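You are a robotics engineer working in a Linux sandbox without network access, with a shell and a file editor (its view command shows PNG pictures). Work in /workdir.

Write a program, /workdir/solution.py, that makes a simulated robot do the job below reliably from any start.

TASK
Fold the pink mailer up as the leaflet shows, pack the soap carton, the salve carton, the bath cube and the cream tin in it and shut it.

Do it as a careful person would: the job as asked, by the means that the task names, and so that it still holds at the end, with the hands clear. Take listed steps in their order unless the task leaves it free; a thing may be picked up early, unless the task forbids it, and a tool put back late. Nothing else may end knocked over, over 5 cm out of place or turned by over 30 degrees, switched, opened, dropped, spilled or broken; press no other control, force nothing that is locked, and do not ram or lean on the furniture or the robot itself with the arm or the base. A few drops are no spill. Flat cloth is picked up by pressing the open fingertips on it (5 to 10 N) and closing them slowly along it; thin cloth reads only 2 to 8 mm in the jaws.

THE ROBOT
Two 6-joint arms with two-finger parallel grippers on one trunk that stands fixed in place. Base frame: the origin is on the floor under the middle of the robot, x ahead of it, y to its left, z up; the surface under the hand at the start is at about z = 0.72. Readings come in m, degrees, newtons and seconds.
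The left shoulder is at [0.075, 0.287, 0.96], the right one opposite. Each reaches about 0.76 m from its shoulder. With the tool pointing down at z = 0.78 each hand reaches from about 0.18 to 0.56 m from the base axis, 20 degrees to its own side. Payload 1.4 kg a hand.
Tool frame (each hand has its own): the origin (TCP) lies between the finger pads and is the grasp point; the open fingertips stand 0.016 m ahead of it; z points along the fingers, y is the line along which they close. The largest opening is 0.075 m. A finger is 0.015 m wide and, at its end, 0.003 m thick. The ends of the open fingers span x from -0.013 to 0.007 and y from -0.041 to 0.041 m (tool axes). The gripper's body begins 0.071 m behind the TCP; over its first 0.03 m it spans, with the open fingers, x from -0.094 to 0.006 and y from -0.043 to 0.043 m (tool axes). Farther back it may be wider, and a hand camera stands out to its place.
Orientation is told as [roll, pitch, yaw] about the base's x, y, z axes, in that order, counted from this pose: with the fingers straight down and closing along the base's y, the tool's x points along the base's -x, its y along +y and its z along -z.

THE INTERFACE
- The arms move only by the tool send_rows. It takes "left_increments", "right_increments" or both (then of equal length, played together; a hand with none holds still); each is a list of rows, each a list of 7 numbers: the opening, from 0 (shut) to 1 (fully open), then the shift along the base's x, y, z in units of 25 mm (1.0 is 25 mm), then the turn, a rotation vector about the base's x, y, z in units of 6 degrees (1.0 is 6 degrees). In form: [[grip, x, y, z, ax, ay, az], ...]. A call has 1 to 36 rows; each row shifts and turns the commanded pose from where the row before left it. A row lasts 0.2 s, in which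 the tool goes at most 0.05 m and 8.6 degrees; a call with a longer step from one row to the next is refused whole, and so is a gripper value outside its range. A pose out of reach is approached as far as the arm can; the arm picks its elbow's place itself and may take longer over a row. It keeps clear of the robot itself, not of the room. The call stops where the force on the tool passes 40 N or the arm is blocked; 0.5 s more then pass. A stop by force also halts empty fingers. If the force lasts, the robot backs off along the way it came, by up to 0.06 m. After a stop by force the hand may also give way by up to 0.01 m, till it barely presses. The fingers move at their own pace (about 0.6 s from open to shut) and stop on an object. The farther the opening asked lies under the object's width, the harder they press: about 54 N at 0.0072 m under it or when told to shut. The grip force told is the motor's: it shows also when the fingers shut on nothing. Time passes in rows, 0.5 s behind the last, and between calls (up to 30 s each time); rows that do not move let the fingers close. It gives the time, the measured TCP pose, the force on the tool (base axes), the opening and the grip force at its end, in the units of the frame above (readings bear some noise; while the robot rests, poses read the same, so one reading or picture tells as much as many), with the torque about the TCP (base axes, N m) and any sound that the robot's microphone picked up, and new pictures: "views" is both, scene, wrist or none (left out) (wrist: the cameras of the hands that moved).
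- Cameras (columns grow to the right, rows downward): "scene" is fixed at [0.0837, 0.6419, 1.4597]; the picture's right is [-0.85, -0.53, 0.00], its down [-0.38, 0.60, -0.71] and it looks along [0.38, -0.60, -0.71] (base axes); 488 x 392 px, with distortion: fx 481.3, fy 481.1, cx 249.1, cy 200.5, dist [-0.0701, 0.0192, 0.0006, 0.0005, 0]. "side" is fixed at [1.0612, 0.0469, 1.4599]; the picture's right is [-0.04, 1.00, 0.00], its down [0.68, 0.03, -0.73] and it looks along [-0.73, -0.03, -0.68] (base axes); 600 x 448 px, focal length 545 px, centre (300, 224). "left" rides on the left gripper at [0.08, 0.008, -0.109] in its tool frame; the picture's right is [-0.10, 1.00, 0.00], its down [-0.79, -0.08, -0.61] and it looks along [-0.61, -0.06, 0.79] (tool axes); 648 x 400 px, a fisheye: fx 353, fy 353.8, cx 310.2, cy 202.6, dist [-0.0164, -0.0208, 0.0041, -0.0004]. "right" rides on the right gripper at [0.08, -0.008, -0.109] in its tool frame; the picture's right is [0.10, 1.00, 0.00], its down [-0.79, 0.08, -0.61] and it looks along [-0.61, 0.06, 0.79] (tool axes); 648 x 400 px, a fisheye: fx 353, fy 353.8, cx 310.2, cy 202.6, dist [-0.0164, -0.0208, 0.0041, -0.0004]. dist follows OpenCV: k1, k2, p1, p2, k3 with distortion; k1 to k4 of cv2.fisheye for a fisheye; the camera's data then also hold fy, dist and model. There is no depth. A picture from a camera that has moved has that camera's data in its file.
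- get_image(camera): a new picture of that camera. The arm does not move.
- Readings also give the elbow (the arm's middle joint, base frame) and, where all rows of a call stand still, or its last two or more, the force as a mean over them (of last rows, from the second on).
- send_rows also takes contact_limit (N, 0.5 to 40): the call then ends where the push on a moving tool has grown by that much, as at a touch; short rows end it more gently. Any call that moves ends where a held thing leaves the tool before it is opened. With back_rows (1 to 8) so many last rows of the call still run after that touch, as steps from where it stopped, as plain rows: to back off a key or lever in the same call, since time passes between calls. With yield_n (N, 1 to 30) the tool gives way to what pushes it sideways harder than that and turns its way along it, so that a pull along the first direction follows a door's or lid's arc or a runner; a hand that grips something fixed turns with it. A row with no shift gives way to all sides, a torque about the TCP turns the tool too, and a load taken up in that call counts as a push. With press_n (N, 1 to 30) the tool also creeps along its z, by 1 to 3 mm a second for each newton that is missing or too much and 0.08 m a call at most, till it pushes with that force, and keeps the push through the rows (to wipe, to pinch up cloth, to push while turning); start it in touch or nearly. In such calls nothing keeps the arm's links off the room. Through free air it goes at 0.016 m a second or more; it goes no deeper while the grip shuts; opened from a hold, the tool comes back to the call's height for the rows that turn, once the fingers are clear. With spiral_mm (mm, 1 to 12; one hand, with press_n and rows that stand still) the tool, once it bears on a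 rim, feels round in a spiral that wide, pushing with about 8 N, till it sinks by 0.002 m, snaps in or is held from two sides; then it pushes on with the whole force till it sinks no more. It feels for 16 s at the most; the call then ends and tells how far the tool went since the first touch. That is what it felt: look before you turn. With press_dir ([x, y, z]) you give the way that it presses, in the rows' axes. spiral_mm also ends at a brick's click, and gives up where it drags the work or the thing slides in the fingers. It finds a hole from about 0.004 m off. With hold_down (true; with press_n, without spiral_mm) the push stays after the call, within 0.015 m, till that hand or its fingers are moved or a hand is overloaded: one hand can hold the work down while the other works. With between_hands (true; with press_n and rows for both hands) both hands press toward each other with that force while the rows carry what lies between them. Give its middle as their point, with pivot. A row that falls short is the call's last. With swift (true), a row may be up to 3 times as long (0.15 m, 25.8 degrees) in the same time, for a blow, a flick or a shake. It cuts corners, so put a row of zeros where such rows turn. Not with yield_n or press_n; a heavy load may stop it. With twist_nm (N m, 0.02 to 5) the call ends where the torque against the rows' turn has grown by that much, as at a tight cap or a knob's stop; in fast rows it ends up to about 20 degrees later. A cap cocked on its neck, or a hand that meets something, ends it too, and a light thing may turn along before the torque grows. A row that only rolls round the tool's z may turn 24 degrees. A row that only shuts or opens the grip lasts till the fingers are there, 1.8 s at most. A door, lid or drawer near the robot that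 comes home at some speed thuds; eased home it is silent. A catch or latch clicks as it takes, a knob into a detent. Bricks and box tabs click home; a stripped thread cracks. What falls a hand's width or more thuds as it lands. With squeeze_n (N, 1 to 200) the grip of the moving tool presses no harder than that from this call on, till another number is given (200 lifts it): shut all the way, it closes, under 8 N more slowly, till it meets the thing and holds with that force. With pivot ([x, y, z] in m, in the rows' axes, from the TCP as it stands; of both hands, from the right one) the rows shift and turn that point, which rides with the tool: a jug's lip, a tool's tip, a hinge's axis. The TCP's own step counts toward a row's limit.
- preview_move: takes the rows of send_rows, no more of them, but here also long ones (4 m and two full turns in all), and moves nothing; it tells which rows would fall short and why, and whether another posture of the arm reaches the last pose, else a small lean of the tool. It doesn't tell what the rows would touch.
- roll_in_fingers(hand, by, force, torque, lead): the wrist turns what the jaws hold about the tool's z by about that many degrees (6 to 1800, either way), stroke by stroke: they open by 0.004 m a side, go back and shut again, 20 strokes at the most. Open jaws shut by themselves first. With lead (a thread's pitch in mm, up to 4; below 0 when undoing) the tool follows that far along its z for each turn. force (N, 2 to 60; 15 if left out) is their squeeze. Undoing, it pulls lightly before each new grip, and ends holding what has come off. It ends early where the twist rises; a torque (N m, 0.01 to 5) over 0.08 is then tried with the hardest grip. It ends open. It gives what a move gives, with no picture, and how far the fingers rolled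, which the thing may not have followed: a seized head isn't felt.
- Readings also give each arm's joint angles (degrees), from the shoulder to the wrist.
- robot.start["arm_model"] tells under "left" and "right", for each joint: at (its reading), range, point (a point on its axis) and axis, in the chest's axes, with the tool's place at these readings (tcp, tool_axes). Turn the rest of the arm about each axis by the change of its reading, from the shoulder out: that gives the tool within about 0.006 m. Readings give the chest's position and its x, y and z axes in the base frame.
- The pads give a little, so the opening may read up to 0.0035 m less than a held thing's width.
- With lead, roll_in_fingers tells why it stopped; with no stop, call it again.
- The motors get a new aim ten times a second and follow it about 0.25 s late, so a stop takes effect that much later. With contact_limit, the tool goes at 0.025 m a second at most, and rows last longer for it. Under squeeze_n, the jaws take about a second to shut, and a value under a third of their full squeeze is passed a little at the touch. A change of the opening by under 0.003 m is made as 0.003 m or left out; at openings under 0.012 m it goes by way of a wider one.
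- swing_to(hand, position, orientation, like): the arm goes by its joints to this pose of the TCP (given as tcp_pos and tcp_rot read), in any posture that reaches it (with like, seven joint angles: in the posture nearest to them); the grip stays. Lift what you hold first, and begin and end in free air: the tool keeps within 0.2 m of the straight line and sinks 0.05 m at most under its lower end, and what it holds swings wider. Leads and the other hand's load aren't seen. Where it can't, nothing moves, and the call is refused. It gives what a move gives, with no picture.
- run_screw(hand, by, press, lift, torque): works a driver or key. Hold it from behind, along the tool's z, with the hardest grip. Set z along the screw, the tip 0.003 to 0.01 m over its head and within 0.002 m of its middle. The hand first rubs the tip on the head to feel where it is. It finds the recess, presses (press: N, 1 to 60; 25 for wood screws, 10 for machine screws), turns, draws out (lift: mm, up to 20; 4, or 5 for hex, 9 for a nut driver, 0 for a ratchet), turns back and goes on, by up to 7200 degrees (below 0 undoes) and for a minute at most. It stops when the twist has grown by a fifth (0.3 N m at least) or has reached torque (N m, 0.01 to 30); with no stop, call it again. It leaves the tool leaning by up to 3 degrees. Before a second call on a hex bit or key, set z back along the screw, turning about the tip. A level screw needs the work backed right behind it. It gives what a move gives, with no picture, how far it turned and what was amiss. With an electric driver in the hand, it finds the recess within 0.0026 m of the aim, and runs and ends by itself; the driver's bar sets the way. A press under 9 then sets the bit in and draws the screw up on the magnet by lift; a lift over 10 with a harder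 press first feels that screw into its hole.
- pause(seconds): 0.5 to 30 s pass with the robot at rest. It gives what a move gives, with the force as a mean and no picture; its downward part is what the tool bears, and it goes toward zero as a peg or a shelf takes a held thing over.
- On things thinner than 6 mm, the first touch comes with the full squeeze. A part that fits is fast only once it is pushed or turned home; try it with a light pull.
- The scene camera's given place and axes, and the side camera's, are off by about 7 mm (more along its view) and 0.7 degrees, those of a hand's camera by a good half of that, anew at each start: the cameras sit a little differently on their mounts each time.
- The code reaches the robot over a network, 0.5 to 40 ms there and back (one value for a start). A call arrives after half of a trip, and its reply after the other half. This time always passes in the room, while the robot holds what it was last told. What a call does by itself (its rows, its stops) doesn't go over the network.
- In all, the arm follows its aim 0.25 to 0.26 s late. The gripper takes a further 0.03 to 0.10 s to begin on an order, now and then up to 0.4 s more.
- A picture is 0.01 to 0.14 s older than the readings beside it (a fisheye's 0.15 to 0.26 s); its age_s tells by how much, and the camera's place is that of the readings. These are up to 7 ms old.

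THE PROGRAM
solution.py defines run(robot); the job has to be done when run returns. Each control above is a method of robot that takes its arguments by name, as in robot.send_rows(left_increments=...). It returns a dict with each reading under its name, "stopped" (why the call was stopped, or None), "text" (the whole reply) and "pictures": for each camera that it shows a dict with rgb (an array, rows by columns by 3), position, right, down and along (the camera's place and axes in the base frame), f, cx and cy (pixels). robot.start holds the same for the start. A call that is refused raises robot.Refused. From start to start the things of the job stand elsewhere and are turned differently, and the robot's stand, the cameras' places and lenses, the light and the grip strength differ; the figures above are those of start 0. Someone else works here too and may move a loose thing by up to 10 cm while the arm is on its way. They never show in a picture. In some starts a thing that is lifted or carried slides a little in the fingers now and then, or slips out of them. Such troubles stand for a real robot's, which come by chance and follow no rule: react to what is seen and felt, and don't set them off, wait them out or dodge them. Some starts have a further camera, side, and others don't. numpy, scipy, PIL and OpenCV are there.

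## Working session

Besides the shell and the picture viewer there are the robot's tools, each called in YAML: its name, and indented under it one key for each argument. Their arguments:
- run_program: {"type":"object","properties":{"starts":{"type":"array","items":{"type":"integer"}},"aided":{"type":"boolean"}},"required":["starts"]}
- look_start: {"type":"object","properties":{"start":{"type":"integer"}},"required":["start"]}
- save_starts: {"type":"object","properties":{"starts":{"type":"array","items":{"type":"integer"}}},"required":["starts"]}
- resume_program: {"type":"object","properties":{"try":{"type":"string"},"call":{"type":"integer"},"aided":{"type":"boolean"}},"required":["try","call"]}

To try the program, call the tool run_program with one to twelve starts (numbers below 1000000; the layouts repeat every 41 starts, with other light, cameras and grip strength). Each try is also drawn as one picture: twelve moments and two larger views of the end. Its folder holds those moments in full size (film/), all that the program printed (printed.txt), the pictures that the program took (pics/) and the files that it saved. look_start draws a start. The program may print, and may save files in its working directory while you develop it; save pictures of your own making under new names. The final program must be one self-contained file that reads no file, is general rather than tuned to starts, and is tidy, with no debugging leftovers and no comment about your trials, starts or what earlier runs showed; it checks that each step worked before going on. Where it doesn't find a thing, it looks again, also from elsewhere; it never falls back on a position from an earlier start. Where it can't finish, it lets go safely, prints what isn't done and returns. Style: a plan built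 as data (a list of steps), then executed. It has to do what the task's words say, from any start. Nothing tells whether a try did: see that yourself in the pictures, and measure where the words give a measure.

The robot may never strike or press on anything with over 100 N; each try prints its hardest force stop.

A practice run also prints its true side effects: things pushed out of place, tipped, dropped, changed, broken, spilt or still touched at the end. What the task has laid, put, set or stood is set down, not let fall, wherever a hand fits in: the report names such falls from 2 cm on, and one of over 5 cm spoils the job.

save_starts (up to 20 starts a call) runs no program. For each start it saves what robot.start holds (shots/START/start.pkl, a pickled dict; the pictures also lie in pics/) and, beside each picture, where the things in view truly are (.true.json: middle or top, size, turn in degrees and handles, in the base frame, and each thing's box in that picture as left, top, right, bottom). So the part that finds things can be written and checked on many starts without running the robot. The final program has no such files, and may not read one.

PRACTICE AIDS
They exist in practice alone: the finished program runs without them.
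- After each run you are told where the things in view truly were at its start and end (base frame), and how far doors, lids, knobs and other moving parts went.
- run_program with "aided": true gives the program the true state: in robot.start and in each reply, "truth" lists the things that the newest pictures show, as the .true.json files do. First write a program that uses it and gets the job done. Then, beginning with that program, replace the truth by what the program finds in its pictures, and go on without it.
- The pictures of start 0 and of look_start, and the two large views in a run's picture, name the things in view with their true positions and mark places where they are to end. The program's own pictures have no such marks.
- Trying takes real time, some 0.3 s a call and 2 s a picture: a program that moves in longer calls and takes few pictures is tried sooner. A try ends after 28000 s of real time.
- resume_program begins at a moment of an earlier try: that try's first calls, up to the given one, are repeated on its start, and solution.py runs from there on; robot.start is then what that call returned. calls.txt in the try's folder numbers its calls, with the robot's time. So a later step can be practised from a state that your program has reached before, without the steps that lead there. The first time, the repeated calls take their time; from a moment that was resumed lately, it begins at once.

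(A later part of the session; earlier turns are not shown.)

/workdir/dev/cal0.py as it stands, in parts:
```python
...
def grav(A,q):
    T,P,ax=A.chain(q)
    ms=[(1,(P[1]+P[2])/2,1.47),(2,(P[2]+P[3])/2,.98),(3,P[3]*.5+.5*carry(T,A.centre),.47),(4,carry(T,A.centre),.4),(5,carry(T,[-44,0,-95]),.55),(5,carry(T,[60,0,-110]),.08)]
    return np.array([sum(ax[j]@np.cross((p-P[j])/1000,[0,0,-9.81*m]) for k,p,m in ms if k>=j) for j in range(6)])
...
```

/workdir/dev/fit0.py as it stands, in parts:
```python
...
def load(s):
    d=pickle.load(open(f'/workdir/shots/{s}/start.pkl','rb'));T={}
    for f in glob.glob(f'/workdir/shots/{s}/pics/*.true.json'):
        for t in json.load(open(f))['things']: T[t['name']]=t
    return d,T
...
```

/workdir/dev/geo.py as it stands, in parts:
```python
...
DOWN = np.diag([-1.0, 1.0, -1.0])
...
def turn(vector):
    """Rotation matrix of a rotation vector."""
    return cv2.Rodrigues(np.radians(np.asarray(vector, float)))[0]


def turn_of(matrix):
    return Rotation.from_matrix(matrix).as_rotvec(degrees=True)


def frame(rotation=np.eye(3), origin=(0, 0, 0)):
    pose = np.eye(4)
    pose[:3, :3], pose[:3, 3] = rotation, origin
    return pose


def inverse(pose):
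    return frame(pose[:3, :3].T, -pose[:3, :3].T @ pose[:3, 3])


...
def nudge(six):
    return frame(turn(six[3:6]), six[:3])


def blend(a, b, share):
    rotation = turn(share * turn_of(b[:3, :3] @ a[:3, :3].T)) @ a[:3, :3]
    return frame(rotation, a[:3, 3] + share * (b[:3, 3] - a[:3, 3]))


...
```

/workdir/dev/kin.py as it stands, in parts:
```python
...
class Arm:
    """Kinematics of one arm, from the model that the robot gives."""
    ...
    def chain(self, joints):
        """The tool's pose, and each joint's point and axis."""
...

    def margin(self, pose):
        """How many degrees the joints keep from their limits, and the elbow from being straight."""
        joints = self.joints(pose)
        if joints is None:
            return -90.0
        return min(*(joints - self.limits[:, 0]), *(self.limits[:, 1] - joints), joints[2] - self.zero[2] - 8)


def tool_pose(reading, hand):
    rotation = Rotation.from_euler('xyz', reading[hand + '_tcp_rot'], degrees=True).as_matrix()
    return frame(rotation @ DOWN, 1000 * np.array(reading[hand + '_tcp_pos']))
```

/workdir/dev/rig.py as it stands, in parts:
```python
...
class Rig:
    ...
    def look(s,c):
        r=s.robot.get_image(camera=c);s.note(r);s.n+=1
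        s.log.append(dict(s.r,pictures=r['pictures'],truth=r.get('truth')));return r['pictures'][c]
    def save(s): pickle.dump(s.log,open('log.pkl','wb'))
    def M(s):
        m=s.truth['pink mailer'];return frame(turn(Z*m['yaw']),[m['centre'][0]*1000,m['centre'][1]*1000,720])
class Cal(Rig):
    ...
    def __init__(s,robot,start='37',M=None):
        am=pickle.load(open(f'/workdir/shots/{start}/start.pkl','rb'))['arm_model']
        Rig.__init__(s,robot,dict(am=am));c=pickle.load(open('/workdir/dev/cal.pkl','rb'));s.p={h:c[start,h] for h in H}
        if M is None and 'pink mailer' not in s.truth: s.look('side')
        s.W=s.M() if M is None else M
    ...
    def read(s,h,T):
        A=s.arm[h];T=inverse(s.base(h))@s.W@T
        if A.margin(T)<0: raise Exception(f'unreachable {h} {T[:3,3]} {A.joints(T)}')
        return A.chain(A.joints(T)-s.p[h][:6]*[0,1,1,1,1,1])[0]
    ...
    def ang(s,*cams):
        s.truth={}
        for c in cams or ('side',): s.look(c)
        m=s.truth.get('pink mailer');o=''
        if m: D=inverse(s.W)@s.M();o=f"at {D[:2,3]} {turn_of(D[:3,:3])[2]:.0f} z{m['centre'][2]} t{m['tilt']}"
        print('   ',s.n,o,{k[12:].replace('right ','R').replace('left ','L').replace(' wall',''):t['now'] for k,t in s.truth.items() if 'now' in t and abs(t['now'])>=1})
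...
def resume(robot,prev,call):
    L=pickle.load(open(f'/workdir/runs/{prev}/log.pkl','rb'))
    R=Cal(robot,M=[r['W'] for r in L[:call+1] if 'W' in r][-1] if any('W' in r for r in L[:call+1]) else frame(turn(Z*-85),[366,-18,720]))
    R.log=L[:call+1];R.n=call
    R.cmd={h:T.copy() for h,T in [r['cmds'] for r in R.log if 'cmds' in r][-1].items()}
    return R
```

```bash
cd /workdir; cat > dev/body.py <<'E'
from kin import *

# ---------------------------------------------------------------- moving the hands
# Poses are those of the point between the fingers' ends, with the tool's axes, in
# the world: the base's frame, raised to the table.

HANDS = ('left', 'right')
TABLE = frame(origin=(0, 0, 720))
TIPS = frame(origin=(0, 0, 15.5))
OPEN = 75.0
STIFFNESS = np.array([78.0, 78.0, 78.0, 10.0, 10.0, 10.0])
FRICTION = np.array([0.22, 0.62, 0.4, 0.2, 0.35, 0.32])


class Trouble(Exception):
    """A step did not go as planned."""


class Hand:
    """One arm with what is known of its errors, and what it was last told."""

    def __init__(self, name, start):
        self.name = name
        self.side = 1 if name == 'right' else -1
        self.arm = Arm(start['arm_model'][name], np.array(start['chest position']))
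        self.friction = FRICTION.copy()
        self.way = np.zeros(6)
        self.force = np.zeros(3)
        self.set_errors(np.zeros(18))
        self.read(start)
        self.aim = tool_pose(start, name)
        self.goal, self.opening = self.pose, min(OPEN, self.width)
        self.wanted = self.joints

    def set_errors(self, errors):
        """Offsets of the joints, of the camera on the hand and of the arm's foot: six numbers each."""
        self.errors = errors
        self.offsets = errors[:6] * [0, 1, 1, 1, 1, 1]
        foot = frame(origin=self.arm.points[0])
        self.base = inverse(TABLE) @ foot @ nudge(errors[12:]) @ inverse(foot)

    def read(self, reply):
        self.joints = self.arm.joints(tool_pose(reply, self.name))
        self.width = 1000 * reply[self.name + '_grip_width']
        self.felt = np.array(reply[self.name + '_contact_force'])

    def pose_at(self, joints):
        return self.base @ self.arm.chain(joints + self.offsets)[0] @ TIPS

    @property
    def pose(self):
        return self.pose_at(self.joints)

    def joints_for(self, pose):
        joints = self.arm.joints(inverse(self.base) @ pose @ inverse(TIPS))
        return None if joints is None else joints - self.offsets

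    def margin(self, pose):
        return self.arm.margin(self.joints_for(pose))

    def levers(self, joints):
        """The joints' torques for a unit push of the tips along each of the world's axes."""
        tool, points, axes = self.arm.chain(joints)
        return np.cross(axes, (tool @ TIPS)[:3, 3] - points) / 1000

    def rows_to(self, pose, opening, force):
        """Rows that bring the tips to a pose and push there, led ahead by the joints' friction and give."""
        joints = self.joints_for(pose)
        self.way = np.clip(self.way + (joints - self.wanted) / 0.03, -1, 1)
        lead = self.friction * self.way + np.degrees(self.levers(joints) @ force / STIFFNESS)
        aim = self.arm.chain(joints + lead)[0]
        step = np.r_[(aim - self.aim)[:3, 3] / 25, turn_of(aim[:3, :3] @ self.aim[:3, :3].T) / 6]
        self.aim, self.wanted, self.goal, self.opening, self.force = aim, joints, pose, opening, force
        return [min(1.0, max(0.0, opening / OPEN)), *step]


class Body:
    """Both hands."""

    def __init__(self, robot):
        self.robot = robot
        self.hands = {name: Hand(name, robot.start) for name in HANDS}
        self.left, self.right = self.hands.values()
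        self.reply = robot.start

    def lay_out(self, paths, speed):
        """Cuts paths of (pose, opening, force) into steps of one row, the same number for each hand."""
        steps = {hand: [(hand.goal, hand.opening, hand.force)] for hand in paths}
        for index in range(max(map(len, paths.values()))):
            legs, count = {}, 1
            for hand, path in paths.items():
                begin = steps[hand][-1]
                point = path[index] if index < len(path) else begin
                point = point if isinstance(point, tuple) else (point,)
                end = tuple(old if new is None else np.asarray(new, float)
                            for old, new in zip(begin, point + (None, None)))
                far = np.linalg.norm((end[0] - begin[0])[:3, 3]) / speed
                round_ = np.linalg.norm(turn_of(end[0][:3, :3] @ begin[0][:3, :3].T)) / 5.0
                count = max(count, math.ceil(max(far, round_, np.linalg.norm(end[2] - begin[2]) / 4)))
                legs[hand] = begin, end
            for hand, (begin, end) in legs.items():
                for share in np.arange(1, count + 1) / count:
                    steps[hand].append((blend(begin[0], end[0], share), begin[1] + share * (end[1] - begin[1]),
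                                        begin[2] + share * (end[2] - begin[2])))
        return {hand: list_[1:] for hand, list_ in steps.items()}

    def move(self, paths, speed=30.0, wait=0, views='none', **options):
        steps = self.lay_out(paths, speed)
        for hand, list_ in steps.items():
            for pose, _, _ in list_:
                if hand.margin(pose) < 1:
                    raise Trouble(f'the {hand.name} hand cannot reach {pose[:3, 3].round()}')
        rows = {hand: [] for hand in steps}
        for index in range(len(next(iter(steps.values())))):
            new = {hand: hand.rows_to(*list_[index]) for hand, list_ in steps.items()}
            parts = math.ceil(max(max(np.linalg.norm(row[1:4]) / 1.95, np.linalg.norm(row[4:]) / 1.4, 1e-9)
                                  for row in new.values()))
            for hand, row in new.items():
                rows[hand] += [[float(row[0]), *(float(v) / parts for v in row[1:])]] * parts
        for list_ in rows.values():
            list_ += [[list_[-1][0], 0, 0, 0, 0, 0, 0]] * wait
        total = len(next(iter(rows.values())))
        for first in range(0, total, 36):
            calls = {hand.name + '_increments': list_[first:first + 36] for hand, list_ in rows.items()}
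            reply = self.robot.send_rows(views=views if first + 36 >= total else 'none', **calls, **options)
            self.take(reply)
            if reply['stopped'] or any('out of reach' in key for key in reply):
                for hand in rows:
                    hand.aim, hand.goal, hand.wanted = tool_pose(reply, hand.name), hand.pose, hand.joints
                    hand.force = np.zeros(3)
                raise Trouble(f'a move was stopped: {reply["stopped"]}')
        return reply

    def take(self, reply):
        self.reply = reply
        for hand in self.hands.values():
            hand.read(reply)
E
python3 - <<'E'
import re
s=open('/workdir/dev/kin.py').read()
s=s.replace('''    def margin(self, pose):
        """How many degrees the joints keep from their limits, and the elbow from being straight."""
        joints = self.joints(pose)
''','''    def margin(self, joints):
        """How many degrees the joints keep from their limits, and the elbow from being straight."""
''')
open('/workdir/dev/kin.py','w').write(s)
E
sed -i 's/A.margin(T)<0/A.margin(A.joints(T))<0/' dev/rig.py
cat > dev/lab.py <<'E'
# development harness round Body
from body import *
from model import *
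import pickle,time,copy
np.set_printoptions(precision=1,suppress=True,linewidth=170)
def mo(yaw=0,lu=0,lv=0): return turn([-lv,lu,0])@turn(Z*(90+yaw))@DOWN
def at(p,R,tip=(0,0,0)): return frame(R,np.asarray(p,float)-R@np.asarray(tip,float))
class Lab(Body):
    def __init__(s,robot,start='37',resume=None):
        s.log=[];s.truth={};s.n=0;s.t0=time.time()
        if resume:
            s.log=pickle.load(open(f'/workdir/runs/{resume[0]}/log.pkl','rb'))[:resume[1]+1];s.n=resume[1]
            s.robot=robot;s.hands=copy.deepcopy(s.log[-1]['hands']);s.M=s.log[-1]['M'];s.left,s.right=s.hands.values();s.reply=robot.start
            return
        Body.__init__(s,robot);c=pickle.load(open('/workdir/dev/cal.pkl','rb'))
        for n,h in s.hands.items(): h.set_errors(c[start,n]);h.goal=h.pose
        s.note(robot.start);s.M=s.where();s.keep(robot.start)
    def note(s,r):
        for t in r.get('truth',[]) or []: s.truth[t['name']]=t
    def where(s):
        m=s.truth['pink mailer'];return frame(turn(Z*m['yaw']),[m['centre'][0]*1000,m['centre'][1]*1000,0])
    def keep(s,r): s.log.append(dict(r,hands=copy.deepcopy(s.hands),M=s.M))
    def take(s,r): Body.take(s,r);s.n+=1;s.note(r);s.keep(r)
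    def save(s): pickle.dump(s.log,open('log.pkl','wb'));print('real',round(time.time()-s.t0),'sim',s.reply['t'])
    def look(s,c):
        r=s.robot.get_image(camera=c);s.note(r);s.n+=1;s.keep(r);return r['pictures'][c]
    def go(s,tag='',say=True,**k):
        paths={}
        for n in HANDS:
            if n in k:
                paths[s.hands[n]]=[]
                for w in k.pop(n):
                    w=(w if isinstance(w,tuple) else (w,))+(None,None)
                    paths[s.hands[n]].append((None if w[0] is None else s.M@w[0],w[1],None if w[2] is None else s.M[:3,:3]@np.array(w[2],float)))
        try: r=s.move(paths,**k)
        except Trouble as e:
            print('TROUBLE',e);s.save();raise
        R=s.M[:3,:3].T
        if say: print(s.n,tag,*[f"{h.name[0]} {s.at(h)[:3,3]} off {R@(h.pose-h.goal)[:3,3]} F {R@h.felt} w {h.width:.1f}" for h in paths],*[f'{x}: {r[x]}' for x in r if 'sound' in x or 'heard' in x])
        return r
    def at(s,h): return inverse(s.M)@h.pose
    def ang(s,*cams,adopt=False):
        s.truth={}
        for c in cams or ('side',): s.look(c)
        m=s.truth.get('pink mailer');o=''
        if m:
            D=inverse(s.M)@s.where();o=f"at {D[:2,3]} {turn_of(D[:3,:3])[2]:.0f} z{m['centre'][2]} t{m['tilt']}"
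            if adopt: s.M=s.where();s.log[-1]['M']=s.M
        print('   ',s.n,o,{k[12:].replace('right ','R').replace('left ','L').replace(' wall',''):t['now'] for k,t in s.truth.items() if 'now' in t and abs(t['now'])>=1})
E
cat > solution.py <<'E'
import sys; sys.path.insert(0,'/workdir/dev')
from lab import *
def run(robot):
    B=Lab(robot);L,R=B.left,B.right
    def jj(h): print('      ',h.way.round(0),(h.wanted-h.joints).round(2).tolist())
    B.go(right=[at([260,0,200],mo(0))],left=[at([-120,0,200],mo(0))]);jj(L);jj(R)
    for p,o in (([0,0,60],mo(0)),([0,0,30],mo(0)),([0,-10,30],mo(0)),([0,10,30],mo(0)),([10,10,30],mo(0)),([-10,10,33],mo(0)),([0,0,15],mo(0))):
        B.go(left=[at(p,o)]);jj(L)
    B.go('press',left=[at([0,0,3],mo(0)),(None,None,[0,0,-8])],speed=10)
    D=frame(turn(Z*-5),[18,-10,0])
    B.go('drag',left=[D@at([0,0,3],mo(0))],speed=8);B.ang()
    D=frame(turn(Z*20),[0,-20,0])
    B.go('drag',left=[D@at([0,0,3],mo(0))],speed=8);B.ang()
    D=frame(turn(Z*-5),[18,-10,0])
    B.go('drag',left=[D@at([0,0,3],mo(0))],speed=8);B.ang()
    B.go('up',left=[(None,None,[0,0,0]),D@at([0,0,40],mo(0))]);B.ang(adopt=True)
    B.save()
E
```

```text
(no output)
```

run_program:
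  starts: [37]
  aided: true

```text
start 37: the program ran to its end; ended at 15 s after 17 calls; force stops 0; side effects: none; picture: runs/014_start37/film.png
truly, at the start (base frame, m): pink mailer middle [0.366, -0.018, 0.721], turned -85.0 degrees; soap carton middle [0.311, 0.261, 0.73], turned -88.0 degrees; pink mailer inside top [0.37, -0.017, 0.723], turned -85.0 degrees; salve carton middle [0.319, -0.34, 0.73], turned -75.0 degrees; bath cube middle [0.396, 0.298, 0.731], turned -88.0 degrees; cream tin middle [0.391, -0.326, 0.729], turned -92.0 degrees; pink mailer left outer wall middle [0.354, 0.109, 0.721], turned to -0.0 degrees (shut 90.0, open 0.0); pink mailer left wall top middle [0.351, 0.141, 0.721], turned to 0.0 degrees (shut 90.0, open 0.0); pink mailer left front ear middle [0.274, 0.092, 0.721], turned to -0.0 degrees (shut 90.0, open 0.0); pink mailer right inner wall middle [0.384, -0.209, 0.721], turned to 0.0 degrees (shut 90.0, open 0.0); pink mailer right wall top middle [0.381, -0.177, 0.721], turned to 0.0 degrees (shut 90.0, open 0.0); pink mailer left inner wall middle [0.348, 0.173, 0.721], turned to 0.0 degrees (shut 90.0, open 0.0); pink mailer right front ear middle [0.296, -0.144, 0.721], turned to -0.0 degrees (shut 90.0, open 0.0); pink mailer right outer wall middle [0.378, -0.145, 0.721], turned to -0.0 degrees (shut 90.0, open 0.0); pink mailer left back ear middle [0.436, 0.108, 0.721], turned to 0.0 degrees (shut 90.0, open 0.0); pink mailer front wall middle [0.284, -0.026, 0.721], turned to 0.0 degrees (shut 90.0, open 0.0)
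truly, at the end (base frame, m): pink mailer middle [0.362, -0.028, 0.722], turned -85.0 degrees; soap carton middle [0.311, 0.261, 0.73], turned -88.0 degrees; pink mailer inside top [0.366, -0.027, 0.723], turned -85.0 degrees; salve carton middle [0.319, -0.34, 0.73], turned -75.0 degrees; bath cube middle [0.396, 0.298, 0.731], turned -88.0 degrees; cream tin middle [0.391, -0.326, 0.729], turned -92.0 degrees; pink mailer front wall middle [0.279, -0.035, 0.722], turned to 0.0 degrees (shut 90.0, open 0.0); pink mailer back wall middle [0.444, -0.02, 0.722], turned to 0.0 degrees (shut 90.0, open 0.0); pink mailer right outer wall middle [0.373, -0.155, 0.722], turned to 0.0 degrees (shut 90.0, open 0.0); pink mailer left outer wall middle [0.35, 0.099, 0.722], turned to 0.0 degrees (shut 90.0, open 0.0); pink mailer right front ear middle [0.291, -0.153, 0.722], turned to 0.0 degrees (shut 90.0, open 0.0); pink mailer right back ear middle [0.454, -0.138, 0.722], turned to 0.0 degrees (shut 90.0, open 0.0); pink mailer left front ear middle [0.269, 0.083, 0.722], turned to 0.0 degrees (shut 90.0, open 0.0); pink mailer left back ear middle [0.432, 0.098, 0.722], turned to 0.0 degrees (shut 90.0, open 0.0); pink mailer right wall top middle [0.376, -0.187, 0.722], turned to -0.0 degrees (shut 90.0, open 0.0); pink mailer left wall top middle [0.347, 0.131, 0.722], turned to 0.0 degrees (shut 90.0, open 0.0)
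truly, parts that move: pink mailer left outer wall turns from 90 (shut) to 0 (open) degrees: -0 at the start, -0 to -0 on the way, 0 at the end; pink mailer left wall top turns from 90 (shut) to 0 (open) degrees: 0 at the start, 0 to 0 on the way, 0 at the end; pink mailer left front ear turns from 90 (shut) to 0 (open) degrees: -0 at the start, -0 to -0 on the way, 0 at the end; pink mailer right inner wall turns from 90 (shut) to 0 (open) degrees: 0 at the start, 0 to 0 on the way, 0 at the end; pink mailer right wall top turns from 90 (shut) to 0 (open) degrees: 0 at the start, 0 to 0 on the way, -0 at the end; pink mailer left inner wall turns from 90 (shut) to 0 (open) degrees: 0 at the start, 0 to 0 on the way, 0 at the end; pink mailer right front ear turns from 90 (shut) to 0 (open) degrees: -0 at the start, -0 to -0 on the way, 0 at the end; pink mailer right outer wall turns from 90 (shut) to 0 (open) degrees: -0 at the start, -0 to -0 on the way, 0 at the end
1  l [-119.8   -0.9  199.6] off [ 0.2 -0.9 -0.4] F [-2.2 -3.7 -2. ] w 75.0 r [260.6  -1.8 198.9] off [ 0.6 -1.8 -1.1] F [-0.5 -4.4 -0.9] w 75.0
       [-1.  1. -1.  1. -1.  1.] [-0.04, -0.08, -0.02, -0.08, 0.18, 0.21]
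       [-1.  1. -1.  1.  1. -1.] [0.04, 0.3, -0.71, 0.32, -0.13, -0.09]
2  l [ 0.6 -0.6 60.2] off [ 0.6 -0.6  0.2] F [-3.5 -3.8  1. ] w 75.0
       [ 1.  1. -1. -1. -1.  1.] [0.0, 0.36, -0.63, 0.57, 0.23, -0.16]
3  l [-0.3 -1.8 29.7] off [-0.3 -1.8 -0.3] F [0.4 1.3 0.2] w 75.0
       [ 1.  1.  1. -1. -1.  1.] [-0.04, 0.01, -0.17, -0.11, 0.25, -0.08]
4  l [ -2.6 -13.   25.1] off [-2.6 -3.  -4.9] F [ 2.   3.4 -0.7] w 75.0
       [ 1. -1.  1. -1. -1.  1.] [0.04, -0.68, -0.1, -0.17, 0.28, 0.11]
5  l [ 3.5  9.7 34.5] off [ 3.5 -0.3  4.5] F [-2.4 -3.5  1.4] w 75.0
       [-1.  1. -1.  1. -1. -1.] [-0.21, 0.73, -0.25, 0.29, 0.3, -0.07]
6  l [ 9.5  8.7 29.9] off [-0.5 -1.3 -0.1] F [-4.1 -3.8 -0.1] w 75.0
       [ 1.  1. -1.  1. -1.  1.] [0.02, 0.31, -0.66, 0.37, 0.24, -0.03]
7  l [-10.8   6.6  28.9] off [-0.8 -3.4 -4.1] F [ 4.2  3.5 -2.1] w 75.0
       [-1. -1.  1. -1. -1. -1.] [-0.16, -0.18, -0.75, 0.54, 0.17, -0.2]
8  l [-0.2  0.4 16.3] off [-0.2  0.4  1.3] F [-2.9 -2.   1.2] w 75.0
       [ 1.  1.  1. -1. -1.  1.] [0.23, 0.32, -0.33, 0.18, 0.38, -0.13]
9 press l [-1.4 -0.2  0.6] off [-1.4 -0.2 -2.4] F [1.1 1.8 9.6] w 75.0
10 drag l [ 7.  -1.8  1.6] off [-11.    8.2  -1.4] F [-5.   0.3  7.9] w 74.7
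    11 at [ 5.8 -2.5] 0 z0.721 t0 {}
12 drag l [ 1.9 -4.6  2.4] off [ 1.9 15.4 -0.6] F [1.8 3.9 6.9] w 74.7
    13 at [ 5.8 -2.5] 0 z0.721 t0 {}
14 drag l [8.5 0.3 1.3] off [-9.5 10.3 -1.7] F [-6.9 -1.2  9.2] w 74.7
    15 at [ 7.7 -3.7] 0 z0.721 t0 {}
16 up l [ 16.6 -11.1  38.2] off [-1.4 -1.1 -1.8] F [ 1.3  1.5 -1.8] w 75.0
    17 at [ 9.6 -4.9] 0 z0.722 t0 {}
real 27 sim 14.8
```

```bash
cd /workdir; cat > /tmp/f.py <<'E'
import sys; sys.path.insert(0,'/workdir/dev')
from lab import *
from cal0 import grav
np.set_printoptions(precision=2,suppress=True,linewidth=190)
L=pickle.load(open(f'runs/{sys.argv[1]}/log.pkl','rb'))
for n in HANDS:
    prev=None
    for r in L:
        h=r['hands'][n];qa=h.arm.joints(h.aim)
        if prev is not None and abs(h.joints-prev).max()>.01 and 't' in r:
            T,P,ax=h.arm.chain(h.joints);tau=np.cross(ax,T[:3,3]-P)/1000@h.felt+ax@np.array(r[n+'_wrist_torque'])
            print(n[0],(h.joints-prev).round(1),qa-h.joints,tau,grav(h.arm,h.joints)[1:4].round(1))
        prev=h.joints
print(L[3]['text'])
E
python3 /tmp/f.py 014_start37
```

```text
l [ -3.1   8.2 -10.    2.4  -2.5   1.9] [-0.26  0.54 -0.42  0.12 -0.17  0.53] [ 0.23  0.69  1.48  0.9   0.08 -0.11] [ 8.5  4.8 -0.1]
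l [ 12.1  26.  -11.3 -15.3  -0.1  12.6] [ 0.22  0.98 -1.03  0.37 -0.12  0.16] [ 0.4   0.41  1.46  1.27 -0.05 -0.23] [11.2  4.6 -0.1]
l [ 0.1  3.3  1.3 -4.  -0.  -0.1] [ 0.19  0.64  0.23 -0.31 -0.1   0.24] [-0.3  -0.26 -0.39 -0.23  0.14  0.  ] [11.3  4.4 -0.1]
l [ 0.8 -0.8  2.9 -1.4 -0.   0.7] [ 0.26 -1.3   0.3  -0.37 -0.07  0.43] [-0.61 -0.48 -1.21 -0.96  0.25  0.06] [11.2  4.4 -0.1]
l [-1.6  1.7 -6.   2.5 -0.  -1.6] [-0.42  1.35 -0.65  0.49  0.06 -0.39] [ 0.47  0.15  1.06  1.01 -0.16 -0.06] [11.5  4.5 -0. ]
l [ 0.6  2.2 -3.1  1.7  0.1  0.8] [ 0.25  0.93 -1.06  0.57 -0.05  0.29] [ 0.17  1.07  1.81  1.3   0.04 -0.21] [11.7  4.6 -0.1]
l [-1.5 -3.3  6.8 -3.1  0.1 -1.5] [-0.37 -0.8  -0.35  0.34 -0.02 -0.52] [-0.02 -0.13 -1.41 -1.33 -0.01  0.23] [11.3  4.4 -0.1]
l [ 1.4  1.5  0.1 -2.2 -0.2  1.7] [ 0.45  0.94  0.07 -0.02  0.08  0.19] [-0.09  0.2   0.96  0.85  0.08 -0.17] [11.4  4.4 -0.1]
l [ 0.1  1.8  0.3 -1.9  0.4  0. ] [ 0.32  2.95  1.16 -1.26  1.4   0.14] [-0.25 -4.54 -2.65 -0.27 -0.36 -0.03] [11.4  4.3 -0.1]
l [ 1.7  2.1 -4.7  3.1  1.4 -3. ] [ 1.34  3.04  0.64 -1.79 -0.09  0.13] [-1.55 -2.75 -0.49  0.94  0.14 -0.16] [11.7  4.4 -0.1]
l [ -1.1  -7.9  15.2 -10.7   0.8  23. ] [ 0.19  1.92  1.58  1.42 -0.28  0.9 ] [-0.71 -3.49 -2.66 -0.66  0.11  0.02] [10.8  4.2  0. ]
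l [  1.1   7.9 -15.2  10.2  -0.7 -22.7] [ 1.41  3.03  0.67 -1.31 -0.15 -0.21] [-1.55 -2.83  0.05  1.51  0.14 -0.24] [11.7  4.4 -0.1]
l [ 1.1 -3.7 -1.6  5.6 -1.6 -0.1] [ 0.11 -0.97 -0.24 -0.11 -0.28 -0.13] [-0.18  0.44 -0.24 -0.5   0.11  0.05] [11.6  4.6 -0.1]
r [-12.3  11.8 -13.7   4.6  -0.  -18. ] [-0.18  0.92 -1.11  0.52  0.22 -0.41] [ 0.09  0.35  1.29  0.96 -0.11  0.06] [ 8.3  4.7 -0.2]
r [-0.   0.1 -0.1  0.   0.  -0. ] [-0.17  0.85 -1.01  0.49  0.22 -0.4 ] [-0.    0.41  0.72  0.37  0.01  0.01] [ 8.3  4.7 -0.2]
r [-0.  0. -0.  0.  0. -0.] [-0.17  0.83 -0.98  0.48  0.22 -0.4 ] [ 0.04  0.43  1.05  0.67 -0.02  0.01] [ 8.3  4.7 -0.2]
r [-0.  -0.1  0.1 -0.1 -0.  -0. ] [-0.17  0.92 -1.1   0.6   0.22 -0.4 ] [ 0.3   0.45  0.81  0.43 -0.17  0.09] [ 8.3  4.7 -0.2]
r [ 0. -0. -0.  0.  0.  0.] [-0.17  0.93 -1.08  0.58  0.22 -0.4 ] [-0.    0.14  1.05  0.91  0.02 -0.01] [ 8.3  4.7 -0.2]
r [-0.  0. -0.  0.  0. -0.] [-0.16  0.91 -1.04  0.57  0.22 -0.38] [-0.13  0.43  1.13  0.75  0.02  0.03] [ 8.3  4.7 -0.2]
r [ 0.  -0.   0.1 -0.1 -0.   0. ] [-0.17  0.92 -1.11  0.62  0.22 -0.4 ] [ 0.15  0.3   0.82  0.55 -0.11  0.02] [ 8.3  4.7 -0.2]
r [-0. -0.  0. -0.  0. -0.] [-0.16  0.92 -1.12  0.62  0.22 -0.39] [ 0.56  0.2   0.81  0.62 -0.27  0.07] [ 8.3  4.7 -0.2]
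r [-0.  0. -0.  0.  0. -0.] [-0.16  0.9  -1.08  0.61  0.22 -0.38] [ 0.    0.24  0.64  0.41 -0.02  0.05] [ 8.3  4.7 -0.2]
r [-0.  0. -0.  0.  0. -0.] [-0.15  0.88 -1.05  0.6   0.22 -0.38] [ 0.16  0.14  0.59  0.44 -0.09  0.05] [ 8.3  4.7 -0.2]
r [ 0. -0. -0.  0.  0.  0.] [-0.15  0.88 -1.03  0.58  0.22 -0.38] [ 0.13  0.15  0.57  0.43 -0.08  0.03] [ 8.3  4.7 -0.2]
t: 4.1
left_tcp_pos: [0.363, -0.0172, 0.7692]
left_tcp_rot: [-1.1, 1.9, 5.4]
left_contact_force: [1.3, -0.3, 0.2]
left_wrist_torque: [0.06, 0.01, -0.02]
left_grip_width: 0.075
left_grasp_force: 0.0
left_joint angles: [41.4, 55.6, 0.0, 71.7, 53.1, 87.9, 46.8]
left_elbow: [0.239, 0.143, 1.1092]
right_tcp_pos: [0.3871, -0.2783, 0.9361]
right_tcp_rot: [0.5, 3.2, 5.7]
right_contact_force: [-2.2, 0.5, -0.6]
right_wrist_torque: [0.06, 0.01, 0.0]
right_grip_width: 0.075
right_grasp_force: 0.2
right_joint angles: [3.8, 25.6, 0.0, 83.8, 73.8, 89.6, -1.8]
right_elbow: [0.194, -0.2911, 1.198]
left joints allow a turn about the tool's z of: [170.0, -70.0]
chest position: [-0.0, -0.0, 0.9599]
chest axes: [[1.0, 0.0, 0.0], [0.0, 1.0, 0.0], [0.0, 0.0, 1.0]]
```

```bash
cd /workdir; cat > solution.py <<'E'
import sys; sys.path.insert(0,'/workdir/dev')
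from lab import *
def run(robot):
    B=Lab(robot);L,R=B.left,B.right
    B.go(right=[at([260,0,200],mo(0))],left=[at([-120,0,200],mo(0))])
    B.go(left=[at([0,0,80],mo(0))])
    h=L;h.friction=np.zeros(6)
    def jm(d,speed=30,wait=0):
        q0=h.joints.copy()
        B.move({h:[h.pose_at(h.wanted+np.array(d))]},speed=speed,wait=wait)
        print(np.array(d),speed,wait,(h.joints-q0).round(2).tolist(),(h.arm.joints(h.aim)-h.joints).round(2).tolist())
    e=np.array([1,1,-1,1,1,1.])
    jm(e*3)
    for i in range(8): jm(-e*.5)
    jm(-e*0,wait=10)
    for i in range(8): jm(e*.5)
    jm(-e*5);jm(e*5);jm(-e*5,3);jm(e*5,3);jm(-e*5,1);jm(e*5,1)
    e=np.array([1,1,1,-1,1,-1.])
    jm(-e*4);jm(e*4);jm(-e*4,3);jm(e*4,3)
    jm(-e*2.5);jm(e*2.5)
    B.save()
E
```

```text
(no output)
```

run_program:
  starts: [37]
  aided: true

```text
start 37: the program ran to its end; ended at 53 s after 32 calls; force stops 0; side effects: none; picture: runs/015_start37/film.png
truly, at the start (base frame, m): pink mailer middle [0.366, -0.018, 0.721], turned -85.0 degrees; soap carton middle [0.311, 0.261, 0.73], turned -88.0 degrees; pink mailer inside top [0.37, -0.017, 0.723], turned -85.0 degrees; salve carton middle [0.319, -0.34, 0.73], turned -75.0 degrees; bath cube middle [0.396, 0.298, 0.731], turned -88.0 degrees; cream tin middle [0.391, -0.326, 0.729], turned -92.0 degrees; pink mailer left outer wall middle [0.354, 0.109, 0.721], turned to -0.0 degrees (shut 90.0, open 0.0); pink mailer left wall top middle [0.351, 0.141, 0.721], turned to 0.0 degrees (shut 90.0, open 0.0); pink mailer left front ear middle [0.274, 0.092, 0.721], turned to -0.0 degrees (shut 90.0, open 0.0); pink mailer right inner wall middle [0.384, -0.209, 0.721], turned to 0.0 degrees (shut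 90.0, open 0.0); pink mailer right wall top middle [0.381, -0.177, 0.721], turned to 0.0 degrees (shut 90.0, open 0.0); pink mailer left inner wall middle [0.348, 0.173, 0.721], turned to 0.0 degrees (shut 90.0, open 0.0); pink mailer right front ear middle [0.296, -0.144, 0.721], turned to -0.0 degrees (shut 90.0, open 0.0); pink mailer right outer wall middle [0.378, -0.145, 0.721], turned to -0.0 degrees (shut 90.0, open 0.0); pink mailer left back ear middle [0.436, 0.108, 0.721], turned to 0.0 degrees (shut 90.0, open 0.0); pink mailer front wall middle [0.284, -0.026, 0.721], turned to 0.0 degrees (shut 90.0, open 0.0)
truly, at the end (base frame, m): pink mailer middle [0.366, -0.018, 0.721], turned -85.0 degrees; soap carton middle [0.311, 0.261, 0.73], turned -88.0 degrees; pink mailer inside top [0.37, -0.017, 0.723], turned -85.0 degrees; salve carton middle [0.319, -0.34, 0.73], turned -75.0 degrees; bath cube middle [0.396, 0.298, 0.731], turned -88.0 degrees; cream tin middle [0.391, -0.326, 0.729], turned -92.0 degrees; pink mailer front wall middle [0.284, -0.026, 0.721], turned to 0.0 degrees (shut 90.0, open 0.0); pink mailer back wall middle [0.449, -0.01, 0.721], turned to -0.0 degrees (shut 90.0, open 0.0); pink mailer right outer wall middle [0.378, -0.145, 0.721], turned to -0.0 degrees (shut 90.0, open 0.0); pink mailer right front ear middle [0.296, -0.144, 0.721], turned to -0.0 degrees (shut 90.0, open 0.0); pink mailer left outer wall middle [0.354, 0.109, 0.721], turned to -0.0 degrees (shut 90.0, open 0.0); pink mailer right back ear middle [0.459, -0.128, 0.721], turned to 0.0 degrees (shut 90.0, open 0.0); pink mailer left front ear middle [0.274, 0.092, 0.721], turned to -0.0 degrees (shut 90.0, open 0.0); pink mailer right wall top middle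 [0.381, -0.177, 0.721], turned to 0.0 degrees (shut 90.0, open 0.0); pink mailer left back ear middle [0.436, 0.108, 0.721], turned to 0.0 degrees (shut 90.0, open 0.0); pink mailer left wall top middle [0.351, 0.141, 0.721], turned to 0.0 degrees (shut 90.0, open 0.0)
truly, parts that move: pink mailer left outer wall turns from 90 (shut) to 0 (open) degrees: -0 at the start, -0 to -0 on the way, -0 at the end; pink mailer left wall top turns from 90 (shut) to 0 (open) degrees: 0 at the start, 0 to 0 on the way, 0 at the end; pink mailer left front ear turns from 90 (shut) to 0 (open) degrees: -0 at the start, -0 to -0 on the way, -0 at the end; pink mailer right inner wall turns from 90 (shut) to 0 (open) degrees: 0 at the start, 0 to 0 on the way, 0 at the end; pink mailer right wall top turns from 90 (shut) to 0 (open) degrees: 0 at the start, 0 to 0 on the way, 0 at the end; pink mailer left inner wall turns from 90 (shut) to 0 (open) degrees: 0 at the start, 0 to 0 on the way, 0 at the end; pink mailer right front ear turns from 90 (shut) to 0 (open) degrees: -0 at the start, -0 to -0 on the way, -0 at the end; pink mailer right outer wall turns from 90 (shut) to 0 (open) degrees: -0 at the start, -0 to -0 on the way, -0 at the end
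2, 0.04, -0.53, -0.45]
[-0.5 -0.5  0.5 -0.5 -0.5 -0.5] 30 0 [-0.54, -0.28, 0.13, -0.2, -0.63, -0.42] [-0.27, -1.01, 0.36, -0.27, -0.41, -0.53]
[-0. -0.  0. -0. -0. -0.] 30 10 [-0.01, -0.02, 0.03, -0.01, 0.0, -0.01] [-0.25, -1.0, 0.33, -0.25, -0.41, -0.52]
[ 0.5  0.5 -0.5  0.5  0.5  0.5] 30 0 [0.25, 0.05, 0.1, -0.08, 0.07, 0.05] [-0.0, -0.54, -0.28, 0.33, 0.02, -0.06]
[ 0.5  0.5 -0.5  0.5  0.5  0.5] 30 0 [0.18, -0.11, 0.16, 0.02, 0.21, 0.18] [0.32, 0.07, -0.94, 0.81, 0.31, 0.26]
[ 0.5  0.5 -0.5  0.5  0.5  0.5] 30 0 [0.48, 0.02, -0.33, 0.51, 0.34, 0.37] [0.34, 0.55, -1.12, 0.8, 0.47, 0.39]
[ 0.5  0.5 -0.5  0.5  0.5  0.5] 30 0 [0.61, 0.23, -0.94, 1.07, 0.76, 0.49] [0.23, 0.82, -0.68, 0.22, 0.21, 0.4]
[ 0.5  0.5 -0.5  0.5  0.5  0.5] 30 0 [0.45, 0.54, -0.69, 0.44, 0.26, 0.35] [0.28, 0.78, -0.49, 0.28, 0.45, 0.56]
[ 0.5  0.5 -0.5  0.5  0.5  0.5] 30 0 [0.53, 0.75, -0.86, 0.84, 0.52, 0.42] [0.26, 0.53, -0.13, -0.06, 0.43, 0.64]
[ 0.5  0.5 -0.5  0.5  0.5  0.5] 30 0 [0.55, 0.23, -0.18, 0.21, 0.59, 0.86] [0.21, 0.81, -0.45, 0.23, 0.34, 0.29]
[ 0.5  0.5 -0.5  0.5  0.5  0.5] 30 0 [0.4, 0.7, -0.57, 0.69, 0.56, 0.4] [0.32, 0.61, -0.38, 0.04, 0.27, 0.39]
[-5. -5.  5. -5. -5. -5.] 30 0 [-4.43, -3.67, 4.73, -5.08, -4.31, -4.34] [-0.25, -0.72, -0.11, 0.12, -0.42, -0.27]
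[ 5.  5. -5.  5.  5.  5.] 30 0 [4.47, 3.51, -4.68, 4.76, 4.19, 4.58] [0.28, 0.76, -0.43, 0.36, 0.39, 0.15]
[-5. -5.  5. -5. -5. -5.] 3 0 [-4.55, -3.44, 4.4, -4.56, -4.19, -4.56] [-0.17, -0.8, 0.18, -0.08, -0.42, -0.29]
[ 5.  5. -5.  5.  5.  5.] 3 0 [4.61, 3.62, -4.74, 5.07, 4.25, 4.12] [0.22, 0.57, -0.08, -0.15, 0.33, 0.59]
[-5. -5.  5. -5. -5. -5.] 1 0 [-4.64, -3.8, 4.99, -5.07, -4.46, -4.04] [-0.14, -0.63, -0.07, -0.07, -0.21, -0.36]
[ 5.  5. -5.  5.  5.  5.] 1 0 [4.55, 3.67, -4.57, 4.71, 4.39, 4.25] [0.32, 0.7, -0.5, 0.22, 0.41, 0.39]
[-4. -4. -4.  4. -4.  4.] 30 0 [-3.48, -2.8, -3.62, 3.78, -3.45, 3.95] [-0.2, -0.5, -0.88, 0.44, -0.14, 0.44]
[ 4.  4.  4. -4.  4. -4.] 30 0 [3.49, 2.54, 3.29, -3.61, 3.32, -3.45] [0.32, 0.97, -0.16, 0.05, 0.54, -0.11]
[-4. -4. -4.  4. -4.  4.] 3 0 [-3.55, -2.45, -3.66, 3.62, -3.28, 3.4] [-0.13, -0.58, -0.5, 0.43, -0.18, 0.49]
[ 4.  4.  4. -4.  4. -4.] 3 0 [3.55, 2.53, 3.69, -3.79, 3.36, -3.39] [0.32, 0.89, -0.2, 0.22, 0.46, -0.11]
[-2.5 -2.5 -2.5  2.5 -2.5  2.5] 30 0 [-1.89, -0.71, -1.81, 2.05, -1.75, 2.39] [-0.29, -0.9, -0.88, 0.67, -0.29, 0.0]
[ 2.5  2.5  2.5 -2.5  2.5 -2.5] 30 0 [1.98, 0.56, 1.76, -2.1, 2.04, -2.08] [0.23, 1.04, -0.14, 0.27, 0.17, -0.41]
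real 53 sim 52.9
```

```bash
cd /workdir; cat > /tmp/f.py <<'E'
import sys; sys.path.insert(0,'/workdir/dev')
from lab import *
np.set_printoptions(precision=2,suppress=True,linewidth=190)
L=pickle.load(open(f'runs/{sys.argv[1]}/log.pkl','rb'))
n='left'
for r in L[2:22]:
    h=r['hands'][n];qa=h.arm.joints(h.aim);T=tool_pose(r,n)
    print(qa-h.joints,np.array(r['left_joint angles'])[h.arm.moving]-h.joints,(h.aim-T)[:3,3],turn_of(h.aim[:3,:3]@T[:3,:3].T),h.felt)
E
python3 /tmp/f.py 015_start37
```

```text
[ 0.27  0.88 -0.74 -0.1   0.03  0.41] [-0.01 -0.1   0.12 -0.14  0.07 -0.02] [ 0.26 -3.15 -3.76] [0.06 0.02 0.14] [-4.8  3.9  0.8]
[ 0.14  0.67 -0.42  0.01  0.28  0.21] [-0.02  0.    0.05 -0.02 -0.04 -0.  ] [ 0.07 -0.58 -3.52] [ 0.39 -0.01  0.06] [-0.8  2.1  1.1]
[-0.08  0.29 -0.46  0.38  0.02 -0.11] [ 0.06  0.03 -0.1   0.04  0.    0.07] [ 0.58  0.47 -0.23] [ 0.16  0.14 -0.03] [ 1.3 -2.3  0.1]
[-0.29 -0.18  0.09 -0.03 -0.21 -0.41] [ 0.05  0.06 -0.05  0.03 -0.03 -0.03] [1.28 1.25 1.08] [-0.25  0.07 -0.11] [ 3.6 -3.6  0.2]
[-0.35 -0.49 -0.41  0.29 -0.45 -0.56] [-0.01 -0.06  0.06 -0.04 -0.07  0.01] [ 2.66 -0.24  5.49] [-0.75 -0.13 -0.2 ] [ 1.8 -2.5 -1.2]
[-0.21 -0.75 -0.07  0.11 -0.35 -0.53] [ 0.02 -0.02 -0.01 -0.03  0.03 -0.05] [ 1.84 -0.5   6.01] [-0.76 -0.29 -0.3 ] [ 2.2 -2.4 -0.9]
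[-0.19 -0.98  0.3  -0.16 -0.26 -0.11] [ 0.04 -0.05  0.06  0.    0.02 -0.03] [ 1.71 -0.53  6.14] [-0.76 -0.46  0.09] [ 2.8 -2.8 -0.5]
[-0.14 -1.15  0.66 -0.42 -0.22 -0.17] [-0.01 -0.02  0.13 -0.06 -0.04  0.  ] [ 1.16 -0.33  5.88] [-0.77 -0.54 -0.02] [ 1.8 -2.9 -0.2]
[-0.31 -0.8  -0.02  0.04 -0.53 -0.45] [ 0.01  0.04 -0.05 -0.   -0.05  0.01] [ 2.1  -0.4   6.22] [-0.92 -0.25 -0.14] [ 3.4 -3.3 -0.2]
[-0.27 -1.01  0.36 -0.27 -0.41 -0.53] [-0.04  0.02 -0.08  0.09 -0.03 -0.06] [ 1.93 -0.14  6.18] [-0.92 -0.46 -0.26] [ 2.6 -2.9 -1. ]
[-0.25 -1.    0.33 -0.25 -0.41 -0.52] [-0.03  0.04 -0.11  0.   -0.03 -0.05] [ 1.92 -0.25  6.18] [-0.92 -0.46 -0.26] [ 2.1 -2.7 -1.1]
[-0.   -0.54 -0.28  0.33  0.02 -0.06] [ 0.01 -0.01  0.09 -0.02  0.01 -0.  ] [ 1.17 -0.84  5.12] [-0.31 -0.39 -0.06] [ 2.  -2.2  0.2]
[ 0.32  0.07 -0.94  0.81  0.31  0.26] [ 0.03  0.11 -0.18  0.07 -0.    0.02] [ 0.   -2.2   3.18] [ 0.2  -0.25 -0.05] [-0.3  0.4 -0.1]
[ 0.34  0.55 -1.12  0.8   0.47  0.39] [ 0.05  0.09 -0.15  0.05  0.05  0.05] [ 0.02 -1.93  0.24] [ 0.51 -0.13  0.05] [-0.3  0.8  0.2]
[ 0.23  0.82 -0.68  0.22  0.21  0.4 ] [-0.06  0.06 -0.01 -0.02 -0.11 -0.04] [-0.37 -1.53 -3.48] [0.41 0.13 0.16] [-2.3  2.3  0.8]
[ 0.28  0.78 -0.49  0.28  0.45  0.56] [-0.01  0.02 -0.02 -0.06 -0.07  0.01] [-1.07 -0.6  -4.  ] [0.73 0.11 0.26] [-1.3  2.   0.5]
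[ 0.26  0.53 -0.13 -0.06  0.43  0.64] [-0.03  0.07 -0.06 -0.01  0.01 -0.01] [-0.88 -0.63 -3.71] [ 0.56 -0.06  0.37] [-2.3  1.9 -0.1]
[ 0.21  0.81 -0.45  0.23  0.34  0.29] [ 0.02 -0.06  0.13 -0.11  0.02  0.03] [-1.01 -0.14 -4.3 ] [0.66 0.19 0.06] [-2.3  1.9  0.6]
[ 0.32  0.61 -0.38  0.04  0.27  0.39] [ 0.02  0.04 -0.01 -0.01 -0.05  0.03] [-1.04 -1.52 -3.19] [ 0.39 -0.02  0.06] [-3.3  3.7  0.6]
[-0.25 -0.72 -0.11  0.12 -0.42 -0.27] [-0.06  0.01 -0.03 -0.02 -0.04 -0.03] [ 1.96 -0.45  6.03] [-0.78 -0.3  -0.03] [ 5.1 -3.8 -1.2]
```

```bash
cd /workdir; sed -i 's/^FRICTION = .*/FRICTION = np.array([0.25, 0.76, 0.28, 0.15, 0.34, 0.35])/' dev/body.py; cat > solution.py <<'E'
import sys; sys.path.insert(0,'/workdir/dev')
from lab import *
def run(robot):
    B=Lab(robot);L,R=B.left,B.right
    B.go(right=[at([260,0,200],mo(0))],left=[at([-120,0,200],mo(0))])
    def jj(h): print('      ',h.way.round(0),(h.wanted-h.joints).round(2).tolist())
    for sp,w in ((30,0),(30,3),(4,0)):
      for p in ([0,0,30],[0,-10,30],[0,10,30],[10,10,30],[-10,10,33],[0,0,15]):
        B.go(left=[at(p,mo(0))],speed=sp if p[0] or p[1] else 30,wait=w);jj(L)
    B.save()
E
```

```text
(no output)
```

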